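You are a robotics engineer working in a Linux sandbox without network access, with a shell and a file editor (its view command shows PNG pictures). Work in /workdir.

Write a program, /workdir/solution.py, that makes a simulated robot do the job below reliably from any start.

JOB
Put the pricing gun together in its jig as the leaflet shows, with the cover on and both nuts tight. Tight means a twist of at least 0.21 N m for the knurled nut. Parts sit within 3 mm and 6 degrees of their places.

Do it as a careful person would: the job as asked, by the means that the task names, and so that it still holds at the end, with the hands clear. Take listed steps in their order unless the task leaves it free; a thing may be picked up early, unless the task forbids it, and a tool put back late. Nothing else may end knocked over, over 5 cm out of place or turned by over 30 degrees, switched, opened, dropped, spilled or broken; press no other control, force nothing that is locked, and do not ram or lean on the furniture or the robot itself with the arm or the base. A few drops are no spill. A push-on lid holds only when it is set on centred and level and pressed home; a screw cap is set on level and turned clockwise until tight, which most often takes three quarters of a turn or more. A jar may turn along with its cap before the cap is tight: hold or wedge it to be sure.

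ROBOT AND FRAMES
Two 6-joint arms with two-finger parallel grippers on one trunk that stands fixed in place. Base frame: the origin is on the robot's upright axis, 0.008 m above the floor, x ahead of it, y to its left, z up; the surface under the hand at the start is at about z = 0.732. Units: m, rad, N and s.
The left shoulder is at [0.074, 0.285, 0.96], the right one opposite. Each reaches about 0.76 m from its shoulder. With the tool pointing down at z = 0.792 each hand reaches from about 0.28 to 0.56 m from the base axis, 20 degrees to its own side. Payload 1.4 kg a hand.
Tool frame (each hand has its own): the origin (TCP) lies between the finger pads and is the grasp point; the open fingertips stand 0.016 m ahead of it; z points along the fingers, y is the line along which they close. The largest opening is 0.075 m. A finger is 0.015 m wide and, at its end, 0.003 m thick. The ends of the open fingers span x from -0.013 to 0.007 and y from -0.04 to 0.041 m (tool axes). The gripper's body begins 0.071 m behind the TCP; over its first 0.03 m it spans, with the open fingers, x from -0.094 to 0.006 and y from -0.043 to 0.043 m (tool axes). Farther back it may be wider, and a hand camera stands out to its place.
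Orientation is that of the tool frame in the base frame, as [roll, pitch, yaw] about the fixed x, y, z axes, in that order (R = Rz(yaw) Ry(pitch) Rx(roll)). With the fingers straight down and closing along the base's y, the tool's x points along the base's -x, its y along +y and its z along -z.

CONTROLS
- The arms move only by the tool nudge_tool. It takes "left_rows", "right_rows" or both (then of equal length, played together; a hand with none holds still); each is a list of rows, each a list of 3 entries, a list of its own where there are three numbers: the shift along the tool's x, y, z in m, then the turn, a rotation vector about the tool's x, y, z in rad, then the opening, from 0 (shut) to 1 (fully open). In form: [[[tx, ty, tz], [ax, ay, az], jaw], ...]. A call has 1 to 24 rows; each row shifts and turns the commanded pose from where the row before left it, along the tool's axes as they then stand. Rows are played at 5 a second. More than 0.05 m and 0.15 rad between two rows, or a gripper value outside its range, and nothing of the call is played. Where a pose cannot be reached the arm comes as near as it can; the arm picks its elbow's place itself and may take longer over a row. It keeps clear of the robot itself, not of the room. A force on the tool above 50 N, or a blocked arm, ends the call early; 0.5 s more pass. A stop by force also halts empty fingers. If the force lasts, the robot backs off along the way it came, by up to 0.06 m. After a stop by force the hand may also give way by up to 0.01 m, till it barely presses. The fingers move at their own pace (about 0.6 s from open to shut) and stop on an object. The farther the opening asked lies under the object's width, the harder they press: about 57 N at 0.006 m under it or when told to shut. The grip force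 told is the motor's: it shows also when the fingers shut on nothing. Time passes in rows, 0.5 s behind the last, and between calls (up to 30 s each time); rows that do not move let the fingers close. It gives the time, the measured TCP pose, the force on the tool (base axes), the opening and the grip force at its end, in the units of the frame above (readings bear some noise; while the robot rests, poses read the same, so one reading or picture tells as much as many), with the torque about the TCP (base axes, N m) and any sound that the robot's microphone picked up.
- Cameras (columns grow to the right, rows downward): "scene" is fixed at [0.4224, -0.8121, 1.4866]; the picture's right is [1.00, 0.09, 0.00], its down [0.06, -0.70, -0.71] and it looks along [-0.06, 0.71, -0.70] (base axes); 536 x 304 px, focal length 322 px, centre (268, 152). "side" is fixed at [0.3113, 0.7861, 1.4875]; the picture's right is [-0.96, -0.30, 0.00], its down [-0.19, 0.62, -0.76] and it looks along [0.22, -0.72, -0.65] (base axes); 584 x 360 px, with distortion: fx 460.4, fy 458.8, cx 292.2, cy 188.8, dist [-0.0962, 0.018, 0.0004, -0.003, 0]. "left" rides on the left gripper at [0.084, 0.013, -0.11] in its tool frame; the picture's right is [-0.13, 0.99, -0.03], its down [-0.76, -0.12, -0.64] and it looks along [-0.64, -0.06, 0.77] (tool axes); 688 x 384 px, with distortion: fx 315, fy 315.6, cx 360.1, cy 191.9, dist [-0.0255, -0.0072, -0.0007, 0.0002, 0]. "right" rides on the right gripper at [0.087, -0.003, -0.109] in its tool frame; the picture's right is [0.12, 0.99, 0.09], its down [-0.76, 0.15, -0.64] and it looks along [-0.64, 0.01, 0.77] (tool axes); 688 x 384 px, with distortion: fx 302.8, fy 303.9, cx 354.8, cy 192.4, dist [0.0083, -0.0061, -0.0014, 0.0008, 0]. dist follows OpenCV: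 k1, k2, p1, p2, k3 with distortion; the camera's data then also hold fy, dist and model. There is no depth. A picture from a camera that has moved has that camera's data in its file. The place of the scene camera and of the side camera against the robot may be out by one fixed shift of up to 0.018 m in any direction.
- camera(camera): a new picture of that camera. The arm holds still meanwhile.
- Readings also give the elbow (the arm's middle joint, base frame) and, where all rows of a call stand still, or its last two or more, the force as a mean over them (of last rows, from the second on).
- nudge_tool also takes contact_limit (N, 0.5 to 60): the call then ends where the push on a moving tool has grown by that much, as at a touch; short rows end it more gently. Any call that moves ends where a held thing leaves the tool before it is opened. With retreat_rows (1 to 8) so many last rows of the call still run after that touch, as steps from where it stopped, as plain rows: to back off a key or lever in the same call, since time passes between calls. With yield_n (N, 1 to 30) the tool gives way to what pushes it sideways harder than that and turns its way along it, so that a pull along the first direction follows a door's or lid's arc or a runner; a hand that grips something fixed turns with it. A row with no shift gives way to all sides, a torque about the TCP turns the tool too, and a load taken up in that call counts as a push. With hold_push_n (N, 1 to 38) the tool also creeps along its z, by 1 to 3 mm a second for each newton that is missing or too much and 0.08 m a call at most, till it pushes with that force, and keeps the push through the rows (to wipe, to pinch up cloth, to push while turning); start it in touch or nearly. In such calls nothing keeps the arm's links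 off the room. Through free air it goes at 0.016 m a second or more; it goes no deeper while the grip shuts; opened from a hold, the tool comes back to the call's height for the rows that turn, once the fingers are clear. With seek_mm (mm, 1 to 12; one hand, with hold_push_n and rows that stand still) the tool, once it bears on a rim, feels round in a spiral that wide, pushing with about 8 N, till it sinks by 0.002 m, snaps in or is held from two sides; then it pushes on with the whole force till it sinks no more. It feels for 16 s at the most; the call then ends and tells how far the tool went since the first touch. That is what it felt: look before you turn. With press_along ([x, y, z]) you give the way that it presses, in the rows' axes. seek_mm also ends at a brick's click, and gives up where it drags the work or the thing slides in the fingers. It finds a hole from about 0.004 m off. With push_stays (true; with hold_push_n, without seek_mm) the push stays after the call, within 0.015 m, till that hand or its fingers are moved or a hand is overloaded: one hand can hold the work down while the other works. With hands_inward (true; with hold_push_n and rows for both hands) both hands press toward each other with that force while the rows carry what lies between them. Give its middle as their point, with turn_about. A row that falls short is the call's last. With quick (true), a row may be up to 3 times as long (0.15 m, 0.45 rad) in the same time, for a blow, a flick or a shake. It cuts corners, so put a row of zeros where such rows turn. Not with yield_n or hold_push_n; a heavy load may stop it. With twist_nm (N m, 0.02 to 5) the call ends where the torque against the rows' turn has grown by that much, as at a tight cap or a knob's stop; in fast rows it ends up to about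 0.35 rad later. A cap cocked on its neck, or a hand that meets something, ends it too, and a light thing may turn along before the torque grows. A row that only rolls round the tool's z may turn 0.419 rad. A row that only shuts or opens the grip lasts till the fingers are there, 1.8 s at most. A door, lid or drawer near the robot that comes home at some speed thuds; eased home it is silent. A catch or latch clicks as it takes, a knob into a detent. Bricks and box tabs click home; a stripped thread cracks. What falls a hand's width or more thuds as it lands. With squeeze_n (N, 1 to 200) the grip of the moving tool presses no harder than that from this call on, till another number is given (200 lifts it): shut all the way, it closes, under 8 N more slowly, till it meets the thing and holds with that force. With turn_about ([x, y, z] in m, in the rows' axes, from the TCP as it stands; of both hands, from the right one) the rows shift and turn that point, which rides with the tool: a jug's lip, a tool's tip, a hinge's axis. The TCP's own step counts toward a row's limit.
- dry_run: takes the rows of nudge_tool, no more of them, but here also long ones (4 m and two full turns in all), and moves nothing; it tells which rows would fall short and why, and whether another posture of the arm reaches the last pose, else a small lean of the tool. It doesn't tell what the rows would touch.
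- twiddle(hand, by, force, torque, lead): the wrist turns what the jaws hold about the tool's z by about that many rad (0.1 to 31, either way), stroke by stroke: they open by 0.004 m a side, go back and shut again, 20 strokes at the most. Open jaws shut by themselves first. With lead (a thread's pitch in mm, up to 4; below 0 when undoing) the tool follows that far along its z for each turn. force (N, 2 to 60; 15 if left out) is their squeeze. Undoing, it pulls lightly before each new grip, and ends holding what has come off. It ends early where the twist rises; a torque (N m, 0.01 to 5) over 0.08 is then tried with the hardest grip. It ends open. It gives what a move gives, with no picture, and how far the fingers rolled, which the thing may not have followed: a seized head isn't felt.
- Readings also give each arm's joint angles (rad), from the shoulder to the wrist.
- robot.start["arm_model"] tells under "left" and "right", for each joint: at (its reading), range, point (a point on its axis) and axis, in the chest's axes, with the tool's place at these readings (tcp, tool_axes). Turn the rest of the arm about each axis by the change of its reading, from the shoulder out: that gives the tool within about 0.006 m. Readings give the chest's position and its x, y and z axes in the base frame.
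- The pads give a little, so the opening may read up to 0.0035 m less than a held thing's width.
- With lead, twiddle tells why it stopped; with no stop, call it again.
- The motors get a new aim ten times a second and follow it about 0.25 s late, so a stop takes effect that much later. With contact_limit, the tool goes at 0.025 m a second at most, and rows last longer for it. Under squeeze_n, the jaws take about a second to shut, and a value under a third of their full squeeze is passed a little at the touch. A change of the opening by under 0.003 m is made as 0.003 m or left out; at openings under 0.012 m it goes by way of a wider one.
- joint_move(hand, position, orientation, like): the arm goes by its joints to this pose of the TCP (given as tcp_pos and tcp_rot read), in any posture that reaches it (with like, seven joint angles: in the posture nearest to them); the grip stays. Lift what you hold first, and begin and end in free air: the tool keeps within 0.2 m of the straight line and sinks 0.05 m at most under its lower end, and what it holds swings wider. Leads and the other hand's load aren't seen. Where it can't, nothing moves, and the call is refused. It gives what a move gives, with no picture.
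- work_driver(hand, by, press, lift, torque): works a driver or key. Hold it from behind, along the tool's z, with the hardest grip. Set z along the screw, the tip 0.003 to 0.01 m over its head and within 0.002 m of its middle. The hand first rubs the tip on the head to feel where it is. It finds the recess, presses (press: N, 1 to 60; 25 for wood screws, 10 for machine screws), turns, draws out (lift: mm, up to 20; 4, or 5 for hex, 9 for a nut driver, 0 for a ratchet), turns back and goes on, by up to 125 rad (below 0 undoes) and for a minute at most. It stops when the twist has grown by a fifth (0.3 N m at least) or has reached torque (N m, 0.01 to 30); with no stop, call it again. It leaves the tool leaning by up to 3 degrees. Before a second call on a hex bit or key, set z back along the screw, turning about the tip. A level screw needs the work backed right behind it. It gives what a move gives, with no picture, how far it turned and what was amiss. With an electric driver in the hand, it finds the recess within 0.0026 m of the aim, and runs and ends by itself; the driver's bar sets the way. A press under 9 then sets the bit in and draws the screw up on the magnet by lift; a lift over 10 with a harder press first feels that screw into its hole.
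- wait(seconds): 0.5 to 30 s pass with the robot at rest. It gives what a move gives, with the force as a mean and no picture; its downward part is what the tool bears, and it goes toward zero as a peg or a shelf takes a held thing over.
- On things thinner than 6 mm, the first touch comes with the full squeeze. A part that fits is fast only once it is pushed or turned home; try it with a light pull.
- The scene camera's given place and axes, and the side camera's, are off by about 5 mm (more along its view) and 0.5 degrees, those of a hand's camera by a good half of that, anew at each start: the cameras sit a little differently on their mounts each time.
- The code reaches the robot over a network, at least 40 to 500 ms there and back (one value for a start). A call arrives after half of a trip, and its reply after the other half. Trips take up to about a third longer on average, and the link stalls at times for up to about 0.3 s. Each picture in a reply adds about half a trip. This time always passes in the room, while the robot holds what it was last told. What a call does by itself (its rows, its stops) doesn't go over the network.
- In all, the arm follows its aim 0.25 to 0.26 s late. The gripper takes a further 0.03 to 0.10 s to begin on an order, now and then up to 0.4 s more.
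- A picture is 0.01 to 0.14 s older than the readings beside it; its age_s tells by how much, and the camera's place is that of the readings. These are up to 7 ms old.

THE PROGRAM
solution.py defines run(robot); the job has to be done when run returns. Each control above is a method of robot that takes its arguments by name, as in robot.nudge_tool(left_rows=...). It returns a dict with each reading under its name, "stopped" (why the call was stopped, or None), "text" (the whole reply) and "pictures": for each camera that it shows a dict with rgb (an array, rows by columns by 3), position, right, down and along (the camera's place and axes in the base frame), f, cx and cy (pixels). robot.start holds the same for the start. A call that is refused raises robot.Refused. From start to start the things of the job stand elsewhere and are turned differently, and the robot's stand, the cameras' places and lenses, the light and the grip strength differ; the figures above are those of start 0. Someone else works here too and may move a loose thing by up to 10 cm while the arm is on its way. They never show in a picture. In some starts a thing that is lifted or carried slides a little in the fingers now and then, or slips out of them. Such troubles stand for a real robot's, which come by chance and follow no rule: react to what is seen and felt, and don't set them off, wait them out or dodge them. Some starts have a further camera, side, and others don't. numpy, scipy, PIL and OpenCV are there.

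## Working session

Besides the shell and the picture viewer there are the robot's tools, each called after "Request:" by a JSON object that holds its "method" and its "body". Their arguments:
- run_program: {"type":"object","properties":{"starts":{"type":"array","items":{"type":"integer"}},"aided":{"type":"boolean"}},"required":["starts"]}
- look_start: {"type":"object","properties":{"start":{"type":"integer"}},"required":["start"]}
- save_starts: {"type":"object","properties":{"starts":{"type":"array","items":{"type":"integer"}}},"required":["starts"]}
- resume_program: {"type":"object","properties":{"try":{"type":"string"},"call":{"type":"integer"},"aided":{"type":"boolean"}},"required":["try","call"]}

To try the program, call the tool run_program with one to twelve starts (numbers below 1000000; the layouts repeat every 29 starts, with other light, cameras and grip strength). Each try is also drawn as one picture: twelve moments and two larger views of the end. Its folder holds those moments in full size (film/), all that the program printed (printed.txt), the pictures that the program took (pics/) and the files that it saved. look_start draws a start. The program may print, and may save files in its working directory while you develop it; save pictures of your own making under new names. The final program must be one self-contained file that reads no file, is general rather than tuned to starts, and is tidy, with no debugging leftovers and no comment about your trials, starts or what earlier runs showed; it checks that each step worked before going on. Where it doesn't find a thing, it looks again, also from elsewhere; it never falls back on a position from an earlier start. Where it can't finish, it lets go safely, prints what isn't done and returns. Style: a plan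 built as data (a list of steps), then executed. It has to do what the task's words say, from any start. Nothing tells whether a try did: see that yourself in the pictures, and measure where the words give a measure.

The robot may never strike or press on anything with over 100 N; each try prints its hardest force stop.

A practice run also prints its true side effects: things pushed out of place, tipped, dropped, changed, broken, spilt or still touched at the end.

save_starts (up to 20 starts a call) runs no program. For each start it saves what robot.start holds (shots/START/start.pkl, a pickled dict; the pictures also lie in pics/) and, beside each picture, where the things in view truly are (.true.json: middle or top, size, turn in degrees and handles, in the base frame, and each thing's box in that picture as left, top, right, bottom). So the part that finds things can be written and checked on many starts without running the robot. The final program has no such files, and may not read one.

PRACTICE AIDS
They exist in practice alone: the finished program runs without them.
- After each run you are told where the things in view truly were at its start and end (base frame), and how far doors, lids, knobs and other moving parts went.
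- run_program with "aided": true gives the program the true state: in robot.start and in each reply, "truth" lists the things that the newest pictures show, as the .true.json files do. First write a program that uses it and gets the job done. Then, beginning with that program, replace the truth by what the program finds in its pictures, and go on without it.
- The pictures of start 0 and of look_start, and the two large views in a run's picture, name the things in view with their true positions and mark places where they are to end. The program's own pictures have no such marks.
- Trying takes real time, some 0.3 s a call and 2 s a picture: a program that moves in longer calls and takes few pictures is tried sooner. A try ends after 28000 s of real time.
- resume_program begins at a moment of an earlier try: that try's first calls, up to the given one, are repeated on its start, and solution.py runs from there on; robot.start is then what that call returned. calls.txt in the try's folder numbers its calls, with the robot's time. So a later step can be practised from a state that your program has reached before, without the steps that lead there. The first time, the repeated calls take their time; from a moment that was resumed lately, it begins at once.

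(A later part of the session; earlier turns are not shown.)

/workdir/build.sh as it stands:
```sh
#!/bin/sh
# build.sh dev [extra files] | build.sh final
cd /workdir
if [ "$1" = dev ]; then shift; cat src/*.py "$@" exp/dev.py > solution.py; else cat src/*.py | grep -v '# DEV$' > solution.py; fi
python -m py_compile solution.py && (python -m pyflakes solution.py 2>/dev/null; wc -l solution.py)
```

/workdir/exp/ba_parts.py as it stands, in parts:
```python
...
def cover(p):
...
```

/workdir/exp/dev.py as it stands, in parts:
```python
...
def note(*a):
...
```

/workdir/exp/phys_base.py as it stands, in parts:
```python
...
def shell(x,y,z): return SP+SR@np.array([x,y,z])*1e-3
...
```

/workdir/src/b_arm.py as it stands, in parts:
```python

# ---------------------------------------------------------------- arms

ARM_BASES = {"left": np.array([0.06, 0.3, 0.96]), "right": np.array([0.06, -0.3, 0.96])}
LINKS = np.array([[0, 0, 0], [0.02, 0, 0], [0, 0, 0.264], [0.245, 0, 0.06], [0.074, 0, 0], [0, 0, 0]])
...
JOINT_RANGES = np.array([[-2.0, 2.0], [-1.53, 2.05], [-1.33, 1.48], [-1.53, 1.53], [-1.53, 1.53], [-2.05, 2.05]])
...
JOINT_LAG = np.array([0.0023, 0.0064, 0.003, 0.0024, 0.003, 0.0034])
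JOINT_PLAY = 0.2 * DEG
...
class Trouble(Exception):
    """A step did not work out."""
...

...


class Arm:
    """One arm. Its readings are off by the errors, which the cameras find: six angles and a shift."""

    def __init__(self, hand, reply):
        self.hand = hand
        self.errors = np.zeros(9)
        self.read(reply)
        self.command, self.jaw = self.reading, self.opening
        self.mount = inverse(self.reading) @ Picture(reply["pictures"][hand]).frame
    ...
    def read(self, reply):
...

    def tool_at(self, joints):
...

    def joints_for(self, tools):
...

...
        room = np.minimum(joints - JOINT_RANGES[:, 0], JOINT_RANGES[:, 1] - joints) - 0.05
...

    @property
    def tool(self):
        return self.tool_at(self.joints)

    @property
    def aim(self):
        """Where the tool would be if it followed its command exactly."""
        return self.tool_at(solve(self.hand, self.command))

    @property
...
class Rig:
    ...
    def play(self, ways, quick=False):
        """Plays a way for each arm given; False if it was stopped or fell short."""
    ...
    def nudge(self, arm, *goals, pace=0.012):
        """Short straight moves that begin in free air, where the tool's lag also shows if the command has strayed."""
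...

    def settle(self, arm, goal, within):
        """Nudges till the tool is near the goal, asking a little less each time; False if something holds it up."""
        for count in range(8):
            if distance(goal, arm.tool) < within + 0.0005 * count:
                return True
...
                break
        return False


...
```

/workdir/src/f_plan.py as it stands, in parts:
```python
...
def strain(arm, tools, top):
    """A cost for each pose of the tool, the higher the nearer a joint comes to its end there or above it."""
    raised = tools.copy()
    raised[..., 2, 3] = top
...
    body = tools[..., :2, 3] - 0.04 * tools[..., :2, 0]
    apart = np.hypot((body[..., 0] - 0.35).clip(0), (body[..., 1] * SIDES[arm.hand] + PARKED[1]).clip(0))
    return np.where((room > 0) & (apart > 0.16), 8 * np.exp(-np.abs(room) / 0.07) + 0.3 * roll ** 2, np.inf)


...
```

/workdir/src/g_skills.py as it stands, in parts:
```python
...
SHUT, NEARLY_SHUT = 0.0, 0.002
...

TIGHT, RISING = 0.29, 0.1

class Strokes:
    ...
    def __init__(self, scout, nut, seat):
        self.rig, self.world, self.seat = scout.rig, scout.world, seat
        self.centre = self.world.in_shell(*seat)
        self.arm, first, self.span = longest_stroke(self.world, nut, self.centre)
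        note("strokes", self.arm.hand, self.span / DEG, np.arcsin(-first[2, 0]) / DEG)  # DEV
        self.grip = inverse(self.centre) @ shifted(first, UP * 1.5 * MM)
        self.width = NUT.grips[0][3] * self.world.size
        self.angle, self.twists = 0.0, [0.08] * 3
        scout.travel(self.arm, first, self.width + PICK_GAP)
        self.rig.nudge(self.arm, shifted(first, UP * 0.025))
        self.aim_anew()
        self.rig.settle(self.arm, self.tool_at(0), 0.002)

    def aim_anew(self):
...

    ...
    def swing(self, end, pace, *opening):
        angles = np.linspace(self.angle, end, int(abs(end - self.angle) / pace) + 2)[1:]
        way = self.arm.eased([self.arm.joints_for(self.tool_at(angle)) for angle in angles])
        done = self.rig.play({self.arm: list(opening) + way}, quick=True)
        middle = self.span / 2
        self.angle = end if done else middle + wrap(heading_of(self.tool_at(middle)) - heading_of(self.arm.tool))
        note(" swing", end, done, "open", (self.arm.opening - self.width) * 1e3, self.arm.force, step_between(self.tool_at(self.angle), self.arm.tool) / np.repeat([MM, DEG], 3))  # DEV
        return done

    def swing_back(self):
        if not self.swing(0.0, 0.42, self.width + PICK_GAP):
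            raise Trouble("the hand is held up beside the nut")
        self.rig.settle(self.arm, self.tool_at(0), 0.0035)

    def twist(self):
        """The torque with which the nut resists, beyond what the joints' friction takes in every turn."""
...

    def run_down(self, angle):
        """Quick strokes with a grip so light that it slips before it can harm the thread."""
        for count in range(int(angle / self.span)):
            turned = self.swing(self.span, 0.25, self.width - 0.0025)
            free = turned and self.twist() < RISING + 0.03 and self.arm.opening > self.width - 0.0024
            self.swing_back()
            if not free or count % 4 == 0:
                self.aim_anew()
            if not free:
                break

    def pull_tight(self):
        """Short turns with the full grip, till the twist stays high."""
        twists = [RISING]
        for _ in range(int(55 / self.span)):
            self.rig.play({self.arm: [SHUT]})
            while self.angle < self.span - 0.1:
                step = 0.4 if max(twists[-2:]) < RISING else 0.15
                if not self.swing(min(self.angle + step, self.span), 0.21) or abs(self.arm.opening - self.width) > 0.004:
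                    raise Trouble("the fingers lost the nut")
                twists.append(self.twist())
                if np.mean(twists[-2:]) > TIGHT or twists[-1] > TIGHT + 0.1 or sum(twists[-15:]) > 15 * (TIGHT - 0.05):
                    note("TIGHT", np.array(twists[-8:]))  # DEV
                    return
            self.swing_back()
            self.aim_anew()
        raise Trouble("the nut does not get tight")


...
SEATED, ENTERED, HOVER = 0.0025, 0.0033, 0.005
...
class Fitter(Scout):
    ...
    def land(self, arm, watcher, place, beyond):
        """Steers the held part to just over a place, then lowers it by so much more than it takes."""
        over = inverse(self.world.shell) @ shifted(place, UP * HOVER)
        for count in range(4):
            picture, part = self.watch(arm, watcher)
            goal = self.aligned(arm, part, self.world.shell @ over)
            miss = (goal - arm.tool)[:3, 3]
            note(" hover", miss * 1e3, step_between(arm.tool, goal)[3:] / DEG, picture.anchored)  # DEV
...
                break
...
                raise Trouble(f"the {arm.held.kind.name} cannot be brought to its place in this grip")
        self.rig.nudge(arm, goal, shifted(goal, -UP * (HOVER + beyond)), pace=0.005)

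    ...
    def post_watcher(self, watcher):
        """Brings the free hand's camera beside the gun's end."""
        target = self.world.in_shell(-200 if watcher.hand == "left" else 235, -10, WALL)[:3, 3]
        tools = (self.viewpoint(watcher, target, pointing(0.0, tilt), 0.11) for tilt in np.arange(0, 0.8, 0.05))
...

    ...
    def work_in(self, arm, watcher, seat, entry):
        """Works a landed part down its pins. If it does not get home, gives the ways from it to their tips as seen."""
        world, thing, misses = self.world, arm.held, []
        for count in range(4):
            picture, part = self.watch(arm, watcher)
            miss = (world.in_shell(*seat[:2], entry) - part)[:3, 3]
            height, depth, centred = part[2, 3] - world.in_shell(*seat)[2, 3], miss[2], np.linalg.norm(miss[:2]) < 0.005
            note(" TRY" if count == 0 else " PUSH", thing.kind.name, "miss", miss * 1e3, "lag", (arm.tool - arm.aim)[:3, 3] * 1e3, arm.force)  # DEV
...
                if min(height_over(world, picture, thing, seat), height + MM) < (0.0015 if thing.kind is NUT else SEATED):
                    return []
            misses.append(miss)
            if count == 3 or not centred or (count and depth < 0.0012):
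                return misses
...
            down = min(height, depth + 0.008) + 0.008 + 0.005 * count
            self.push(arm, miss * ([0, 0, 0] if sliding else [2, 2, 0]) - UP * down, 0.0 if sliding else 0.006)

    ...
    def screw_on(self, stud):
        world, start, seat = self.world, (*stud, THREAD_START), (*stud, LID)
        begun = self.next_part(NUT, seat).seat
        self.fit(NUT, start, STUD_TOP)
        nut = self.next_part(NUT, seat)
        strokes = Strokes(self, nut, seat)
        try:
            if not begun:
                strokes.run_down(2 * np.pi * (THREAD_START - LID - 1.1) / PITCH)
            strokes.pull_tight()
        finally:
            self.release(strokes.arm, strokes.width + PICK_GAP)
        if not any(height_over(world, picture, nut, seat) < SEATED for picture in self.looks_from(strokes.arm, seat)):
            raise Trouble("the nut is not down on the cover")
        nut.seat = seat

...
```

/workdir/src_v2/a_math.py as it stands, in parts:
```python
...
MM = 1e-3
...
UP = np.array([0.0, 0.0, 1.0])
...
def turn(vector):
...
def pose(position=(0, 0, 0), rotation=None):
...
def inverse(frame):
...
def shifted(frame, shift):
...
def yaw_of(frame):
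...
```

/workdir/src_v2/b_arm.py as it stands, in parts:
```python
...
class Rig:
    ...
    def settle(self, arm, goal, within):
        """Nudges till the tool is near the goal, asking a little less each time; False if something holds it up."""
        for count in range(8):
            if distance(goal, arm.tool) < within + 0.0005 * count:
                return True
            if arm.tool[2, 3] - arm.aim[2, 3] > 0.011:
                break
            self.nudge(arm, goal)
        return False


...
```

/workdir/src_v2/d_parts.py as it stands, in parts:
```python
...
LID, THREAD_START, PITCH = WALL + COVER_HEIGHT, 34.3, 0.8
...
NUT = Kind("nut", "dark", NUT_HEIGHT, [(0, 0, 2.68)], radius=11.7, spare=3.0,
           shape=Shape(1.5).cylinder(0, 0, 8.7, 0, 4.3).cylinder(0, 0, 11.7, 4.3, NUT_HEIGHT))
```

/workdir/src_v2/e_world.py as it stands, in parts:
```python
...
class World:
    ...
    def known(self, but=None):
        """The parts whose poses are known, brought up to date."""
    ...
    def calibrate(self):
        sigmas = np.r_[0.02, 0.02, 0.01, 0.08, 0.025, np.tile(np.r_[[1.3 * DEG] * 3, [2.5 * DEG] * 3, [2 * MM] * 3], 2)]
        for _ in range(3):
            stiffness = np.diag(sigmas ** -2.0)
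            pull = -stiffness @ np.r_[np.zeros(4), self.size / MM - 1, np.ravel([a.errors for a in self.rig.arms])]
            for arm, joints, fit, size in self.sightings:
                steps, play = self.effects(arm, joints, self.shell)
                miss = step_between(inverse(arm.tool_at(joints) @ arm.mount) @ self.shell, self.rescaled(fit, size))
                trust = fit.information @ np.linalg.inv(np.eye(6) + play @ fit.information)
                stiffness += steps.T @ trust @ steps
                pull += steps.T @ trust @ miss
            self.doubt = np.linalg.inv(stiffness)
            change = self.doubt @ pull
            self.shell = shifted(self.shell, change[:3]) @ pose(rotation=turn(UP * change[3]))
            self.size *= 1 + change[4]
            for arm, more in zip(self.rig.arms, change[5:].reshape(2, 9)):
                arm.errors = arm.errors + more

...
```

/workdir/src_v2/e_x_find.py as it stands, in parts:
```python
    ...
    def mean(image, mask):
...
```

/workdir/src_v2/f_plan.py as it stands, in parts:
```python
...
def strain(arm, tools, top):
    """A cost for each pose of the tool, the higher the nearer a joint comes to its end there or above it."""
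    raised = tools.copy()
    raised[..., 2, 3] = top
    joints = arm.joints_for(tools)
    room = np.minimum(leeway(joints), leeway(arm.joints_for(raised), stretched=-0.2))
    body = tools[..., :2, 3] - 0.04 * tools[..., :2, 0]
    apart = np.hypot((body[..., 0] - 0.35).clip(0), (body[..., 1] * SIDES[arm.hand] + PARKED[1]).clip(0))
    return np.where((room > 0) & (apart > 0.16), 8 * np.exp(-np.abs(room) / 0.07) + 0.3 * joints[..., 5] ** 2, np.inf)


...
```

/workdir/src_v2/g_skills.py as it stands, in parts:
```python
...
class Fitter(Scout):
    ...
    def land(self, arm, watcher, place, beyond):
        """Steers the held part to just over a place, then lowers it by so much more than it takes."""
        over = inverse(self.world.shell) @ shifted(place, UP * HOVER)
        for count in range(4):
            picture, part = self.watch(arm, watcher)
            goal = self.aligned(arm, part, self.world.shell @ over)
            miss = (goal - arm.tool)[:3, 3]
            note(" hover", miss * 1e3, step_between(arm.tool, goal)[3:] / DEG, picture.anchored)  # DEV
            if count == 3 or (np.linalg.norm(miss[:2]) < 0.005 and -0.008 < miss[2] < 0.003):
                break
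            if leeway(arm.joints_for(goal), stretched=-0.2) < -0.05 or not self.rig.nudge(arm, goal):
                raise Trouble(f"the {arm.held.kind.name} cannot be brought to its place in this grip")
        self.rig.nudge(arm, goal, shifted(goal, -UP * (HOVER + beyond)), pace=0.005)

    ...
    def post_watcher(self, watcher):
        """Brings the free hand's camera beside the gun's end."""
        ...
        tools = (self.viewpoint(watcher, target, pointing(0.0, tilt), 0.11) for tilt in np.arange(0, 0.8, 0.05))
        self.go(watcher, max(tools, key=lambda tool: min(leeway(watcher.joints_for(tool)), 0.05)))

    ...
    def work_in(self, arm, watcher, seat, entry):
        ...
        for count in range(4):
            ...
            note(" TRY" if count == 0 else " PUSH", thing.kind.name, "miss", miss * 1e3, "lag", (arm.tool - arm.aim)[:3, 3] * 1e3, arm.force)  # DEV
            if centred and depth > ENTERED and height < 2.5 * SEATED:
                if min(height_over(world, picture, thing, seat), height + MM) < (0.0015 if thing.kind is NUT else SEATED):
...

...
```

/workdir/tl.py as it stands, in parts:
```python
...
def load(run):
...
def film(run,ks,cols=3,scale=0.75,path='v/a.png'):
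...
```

```bash
cd /workdir && cp -r src src_v2
python - <<'E'
import re
def sub(f,a,b,n=1):
    s=open(f).read();assert s.count(a)>=1,(f,a);assert n==0 or s.count(a)==n,(f,a,s.count(a));open(f,'w').write(s.replace(a,b))
B,F,G='src/b_arm.py','src/f_plan.py','src/g_skills.py'
s=open(B).read()
i=s.index('def leeway(');j=s.index('class Arm:')
s=s[:i]+'''def off_stand(tools):
    """How far the hand and its camera stay from the robot's stand."""
    camera, body = (tools[..., [0, 2], :] @ point - STAND_CORNER for point in ([0.088, 0, -0.11, 1], [-0.029, 0, -0.04, 1]))
    gaps = np.linalg.norm(camera.clip(0), axis=-1) - 0.043, np.linalg.norm(body.clip(0), axis=-1) - 0.09, camera[..., 0]
    return np.min(gaps, 0)


'''+s[j:]
open(B,'w').write(s)
sub(B,'JOINT_LAG =','STAND_CORNER = np.array([0.144, 0.827])\nJOINT_LAG =')
sub(B,'''    @property
    def tool(self):''','''    def leeway(self, tools, stretched=0.15):
        """How far the joints stay from the ends of their ranges, the elbow from being stretched, the hand from the stand."""
        joints = self.joints_for(tools)
        room = np.minimum(joints - JOINT_RANGES[:, 0], JOINT_RANGES[:, 1] - joints) - 0.05
        bend = joints[..., 2] - JOINT_RANGES[2, 0] + min(self.errors[2], 0)
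        room[..., 2] = np.minimum((bend - stretched) / 2, JOINT_RANGES[2, 1] - joints[..., 2] - 0.05)
        return np.minimum(room.min(-1), 8 * off_stand(tools))

    @property
    def tool(self):''')
sub(B,'''            if arm.tool[2, 3] - arm.aim[2, 3] > 0.011:
                break
            self.nudge(arm, goal)
''','''            if arm.tool[2, 3] - arm.aim[2, 3] > 0.011 or not self.nudge(arm, goal):
                break
''')
sub(F,'''    joints = arm.joints_for(tools)
    room = np.minimum(leeway(joints), leeway(arm.joints_for(raised), stretched=-0.2))
''','''    roll = arm.joints_for(tools)[..., 5]
    room = np.minimum(arm.leeway(tools), arm.leeway(raised, stretched=-0.2))
''')
sub(F,'0.3 * joints[..., 5] ** 2','0.3 * roll ** 2')
sub(G,'min(leeway(watcher.joints_for(tool)), 0.05)','min(watcher.leeway(tool), 0.05)')
sub(G,'''            if count == 3 or (np.linalg.norm(miss[:2]) < 0.005 and -0.008 < miss[2] < 0.003):
                break
            if leeway(arm.joints_for(goal), stretched=-0.2) < -0.05 or not self.rig.nudge(arm, goal):
''','''            near = np.linalg.norm(miss[:2]) < 0.005 and -0.008 < miss[2] < 0.003
            if near or (count == 3 and np.linalg.norm(miss) < 0.02):
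                break
            if count == 3 or arm.leeway(goal, stretched=-0.2) < -0.05 or not self.rig.nudge(arm, goal):
''')
sub(G,'''            if centred and depth > ENTERED and height < 2.5 * SEATED:''','''            if centred and depth > ENTERED and height < 2.5 * SEATED and (count or thing.kind is not NUT):''')
sub(G,'''            sliding = count == 0 and depth > 0.005
''','''            sliding = count == 0 and depth > 0.005 and thing.kind is not NUT
''')
E
grep -n "leeway" src/*.py exp/ev.py | head -20; grep -h "PUSH nut" runs/0{18,20}*/dbg.txt | cut -c1-120 | head -30; grep -B3 -A3 "plan nut left 10.0 46.3" runs/020_start73/dbg.txt | cut -c1-120
```

```text
src/b_arm.py:94:    def leeway(self, tools, stretched=0.15):
src/f_plan.py:42:    room = np.minimum(arm.leeway(tools), arm.leeway(raised, stretched=-0.2))
src/g_skills.py:307:            if count == 3 or arm.leeway(goal, stretched=-0.2) < -0.05 or not self.rig.nudge(arm, goal):
src/g_skills.py:339:        self.go(watcher, max(tools, key=lambda tool: min(watcher.leeway(tool), 0.05)))
203  PUSH nut miss [-4.22 -3.03  1.84] lag [ 6.39  3.89 11.05] [5.9 3.5 4.4]
265  PUSH nut miss [-0.36 -0.05 -2.78] lag [ 0.76  1.01 13.72] [9.5 2.7 4.3]
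271  PUSH nut miss [-1.77 -0.33 -2.6 ] lag [ 4.17  0.26 13.77] [3.9 0.9 4.8]
277  PUSH nut miss [-0.29 -0.22 -2.46] lag [ 1.15 -0.2  13.59] [1.8 0.5 5.9]
283  PUSH nut miss [-2.19 -1.2  -2.19] lag [ 4.1   2.26 14.06] [3.3 1.4 3.7]
289  PUSH nut miss [ 0.46 -0.12 -2.05] lag [ 1.03 -1.57 14.27] [8.6 2.3 3.1]
295  PUSH nut miss [ 1.3  -1.54  2.87] lag [-2.42  3.49  9.93] [8.8 3.7 2.4]
297  PUSH nut miss [ 1.25 -1.77  2.68] lag [-2.47  2.41 13.75] [2.8 1.3 5.5]
299  PUSH nut miss [ 1.56 -1.21  2.87] lag [-2.91  3.69 19.18] [3.6 0.8 8.4]
308  PUSH nut miss [-2.96 -0.47 -1.9 ] lag [ 5.76  0.4  14.31] [4.7 0.9 5. ]
314  PUSH nut miss [-0.6  -0.41 -1.62] lag [ 2.03  0.61 14.61] [2.4 0.6 6. ]
197  PUSH nut miss [-0.54 -1.18  5.96] lag [1.28 0.54 7.71] [7.4 5.6 3.3]
246  PUSH nut miss [-2.07 -1.35  7.02] lag [1.84 1.19 5.92] [1.5 1.8 2.8]
187  PUSH nut miss [-1.87 -2.49  7.65] lag [2.9  2.16 5.08] [4.8 3.7 1.5]
218  PUSH nut miss [-1.39  1.13  5.61] lag [-0.83 -1.33  7.06] [ 6.5 -4.3  2.7]
230  PUSH nut miss [-1.14 -2.24  5.55] lag [3.46 1.12 6.82] [3.1 2.2 1.8]
344  PUSH nut miss [ 0.07 -0.57  5.31] lag [0.86 1.76 5.95] [-0.1  1.2  3.9]
314   over cover 0.75 105.99 [ 0.38  0.34  0.08 -0.   -0.15  0.44] True
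316   over cover 0.73 175.87 [-0.1   0.27 -0.28  0.07 -0.09  0.01] True
316 STEP screw on the nut at the head 487.9
316 plan nut left 10.0 46.3 False
319  sight nut 0.86 [-0.37 -2.89  3.31 -0.18  0.19 -0.  ] True
321  sight nut 0.47 [ 0.41  1.83 -1.23  0.22 -0.13  0.  ] True
322  at grip [-0.1   0.2  -1.79] [ 2.  -1.8  4.9]
```

```bash
cd /workdir && export OMP_NUM_THREADS=1 && python - <<'E'
import tl
L=tl.load('020_start73')
ks=[k for k in range(316,332) if L[k][0]=='camera'][:4]
tl.film('020_start73',ks,cols=2,scale=0.7)
for t in L[ks[1]][2]['truth']:
    if 'nut' in t['name'] or 'shell' in t['name']: print(t['name'],t['centre'],t['tilt'])
E
awk '$1>=316 && $1<=332' runs/020_start73/dbg.txt | cut -c1-120; head -11 runs/020_start73/dbg.txt | cut -c1-150
```

```text
knurled nut [0.636, -0.219, 0.748] 0
knurled nut [0.372, -0.012, 0.757] 0
pricing gun shell [0.517, 0.019, 0.769] 0
316   over cover 0.73 175.87 [-0.1   0.27 -0.28  0.07 -0.09  0.01] True
316 STEP screw on the nut at the head 487.9
316 plan nut left 10.0 46.3 False
319  sight nut 0.86 [-0.37 -2.89  3.31 -0.18  0.19 -0.  ] True
321  sight nut 0.47 [ 0.41  1.83 -1.23  0.22 -0.13  0.  ] True
322  at grip [-0.1   0.2  -1.79] [ 2.  -1.8  4.9]
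323  shut 22.5 23.6
324   hold 0.7 0.58 [-1.43 -0.17  0.84  0.03  1.34 -0.01]
324   slid? 0.87 0.69 1.39 [-2.42 -0.32  3.58  0.05 -2.95 -0.02]
326   hold 0.71 0.59 [-0.17 -0.01  0.11  0.02  0.39 -0.  ]
326   slid? 0.72 0.71 0.13 [-0.09 -0.01 -0.03  0.14  0.55 -0.02]
326  hover [ -1.7   -2.75 -19.08] [ 0.18 -1.16 -0.03] True
328   hold 0.79 0.59 [-0.3   0.03  0.3   0.02  0.31 -0.01]
328  hover [0.51 0.9  7.3 ] [ 0.13 -0.5  -0.03] True
330   hold 0.78 0.59 [-0.16  0.    0.11  0.02  0.38 -0.  ]
330  hover [0.34 1.49 4.73] [ 0.15 -0.38 -0.03] True
332   hold 0.77 0.57 [-0.22  0.09  0.19  0.05  0.35 -0.01]
332  hover [-0.29 -1.28  4.6 ] [ 0.17 -0.28 -0.03] True
0 STEP find the jig and the parts 0.0
26 find cover [0.95, 0.0] (array([329.47, 292.22, 745.4 ]), -90, 0)
26 find trigger [1.0, 0.0] (array([459.27, 277.96, 743.32]), 121, 0)
26 find label roll [0.71, 0.41, 0.21] (array([ 390.81, -252.74,  746.1 ]), 0, 0)
26 find print head [0.96, 0.0] (array([563.81, 213.96, 744.64]), 31, 0)
26 find feed wheel [0.82, 0.39, 0.28] (array([ 601.82, -342.66,  735.7 ]), 0, 0)
26 find ink roller [0.9, 0.89, 0.85] (array([ 554.92, -333.77,  736.02]), 0, 0)
26 find guide roller [0.93, 0.0] (array([ 638.58, -291.2 ,  735.82]), 0, 0)
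26 find nut [0.84, 0.82, 0.38] (array([ 433.94, -184.03,  744.87]), 0, 0)
26 find nut [0.82, 0.63, 0.38] (array([ 634.73, -215.37,  735.79]), 0, 0)
26 STEP lay the nuts ready 40.8
```

View /workdir/v/a.png

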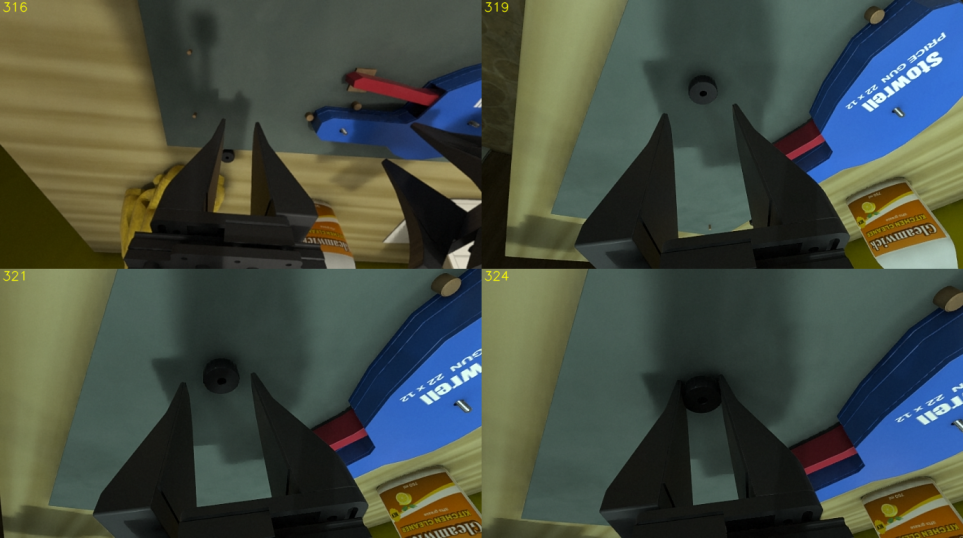

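```bash
cd /workdir && cat > ed.py <<'E'
A,B,C,D,W,X,F,G,H=['src/%s.py'%n for n in 'a_math b_arm c_vision d_parts e_world e_x_find f_plan g_skills h_main'.split()]
def sub(f,a,b,n=1):
    s=open(f).read();assert s.count(a)>=1,(f,a);assert n==0 or s.count(a)==n,(f,a,s.count(a));open(f,'w').write(s.replace(a,b))
def between(f,a,b,new):
    s=open(f).read();i=s.index(a);j=s.index(b,i+1) if b else len(s);open(f,'w').write(s[:i]+new+s[j:])
E
python - <<'E'
from ed import *
sub(W,'''            self.shell = shifted(self.shell, change[:3]) @ pose(rotation=turn(UP * change[3]))
            self.size *= 1 + change[4]
''','''            move = shifted(self.shell, change[:3]) @ pose(rotation=turn(UP * change[3])) @ inverse(self.shell)
            for thing in self.known():
                thing.frame = move @ thing.frame
            self.shell = pose(self.shell[:3, 3] + change[:3], turn(UP * (yaw_of(self.shell) + change[3])))
            self.size *= 1 + change[4]
''')
sub(G,'TIGHT, RISING = 0.29, 0.1','TIGHT, SLIPPING, RISING = 0.4, 0.27, 0.1')
sub(G,'''shifted(first, UP * 1.5 * MM)''','''shifted(first, UP * 2.5 * MM)''')
sub(G,'''self.angle, self.twists = 0.0, [0.08] * 3''','''self.angle, self.sag, self.twists = 0.0, 0.0, [0.08] * 3''')
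sub(G,'''self.arm.joints_for(self.tool_at(angle)) for angle''','''self.arm.joints_for(shifted(self.tool_at(angle), UP * self.sag)) for angle''')
sub(G,'''        self.rig.settle(self.arm, self.tool_at(0), 0.0035)
''','''        self.sag = np.clip(self.sag + 0.4 * (self.tool_at(0) - self.arm.tool)[2, 3], -0.002, 0.004)
        self.rig.settle(self.arm, self.tool_at(0), 0.0035)
''')
between(G,'    def run_down(','\n\n# ------','''    def run_down(self, angle):
        """Quick strokes with a light grip, which slips when the nut comes down on the cover."""
        for count in range(int(angle / self.span)):
            turned = self.swing(self.span, 0.25, self.width - 0.0025)
            free = turned and self.twist() < RISING + 0.06 and self.arm.opening > self.width - 0.0024
            self.swing_back()
            if not free or count % 4 == 0:
                self.aim_anew()
            if not free:
                break

    def pull_tight(self):
        """Short turns with the full grip, till the twist is high, or stays so while the pads slip round the nut."""
        twists = [RISING]
        for _ in range(int(60 / self.span)):
            self.rig.play({self.arm: [SHUT]})
            while self.angle < self.span - 0.1:
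                step = 0.4 if max(twists[-2:]) < RISING else 0.15
                if not self.swing(min(self.angle + step, self.span), 0.21) or abs(self.arm.opening - self.width) > 0.004:
                    raise Trouble("the fingers lost the nut")
                twists.append(self.twist())
                if np.mean(twists[-2:]) > TIGHT or twists[-1] > TIGHT + 0.1 or sum(twists[-25:]) > 25 * SLIPPING:
                    note("TIGHT", np.array(twists[-8:]))  # DEV
                    return
            self.swing_back()
            self.aim_anew()
        raise Trouble("the nut does not get tight")
''')
sub(G,'(THREAD_START - LID - 1.1) / PITCH','(THREAD_START - LID - 0.5) / PITCH')
E
./build.sh dev; awk '$1>=176 && $1<=200' runs/020_start72/dbg.txt | cut -c1-220 | head -12; ls runs/020_start72 | head -30 | tr '\n' ' '
```

```text
1841 solution.py
176  shut 35.8 36.43
177   hold 0.83 0.25 [-0.9   0.14 -0.18 -0.01 -0.37  0.33]
178   !! ['stopped in row 6 (right hand): the held thing left the tool; the commanded pose is now the measured one']
178 TROUBLE the cover slipped out of the fingers
191 find cover [0.97, 0.0] (array([354.47, 139.86, 753.56]), -125, 0)
191 plan cover right 10.02 2.56 False
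194  sight cover 0.92 [-0.36  0.3  -0.87 -0.02 -0.04 -0.12] True
196  sight cover 0.94 [-0.03  0.11 -0.1  -0.   -0.06  0.03] True
197  at grip [-0.4  -0.15  0.66] [0.4 2.  0.8]
198  shut 35.8 36.44
199   hold 0.87 0.26 [-0.68  0.32 -0.25  0.02 -0.65 -0.05]
calls.txt dbg.txt film film.png log.pkl pics printed.txt solution.py state0.pkl state116.pkl state133.pkl state155.pkl state213.pkl state26.pkl state318.pkl state414.pkl state44.pkl state65.pkl state97.pkl 
```

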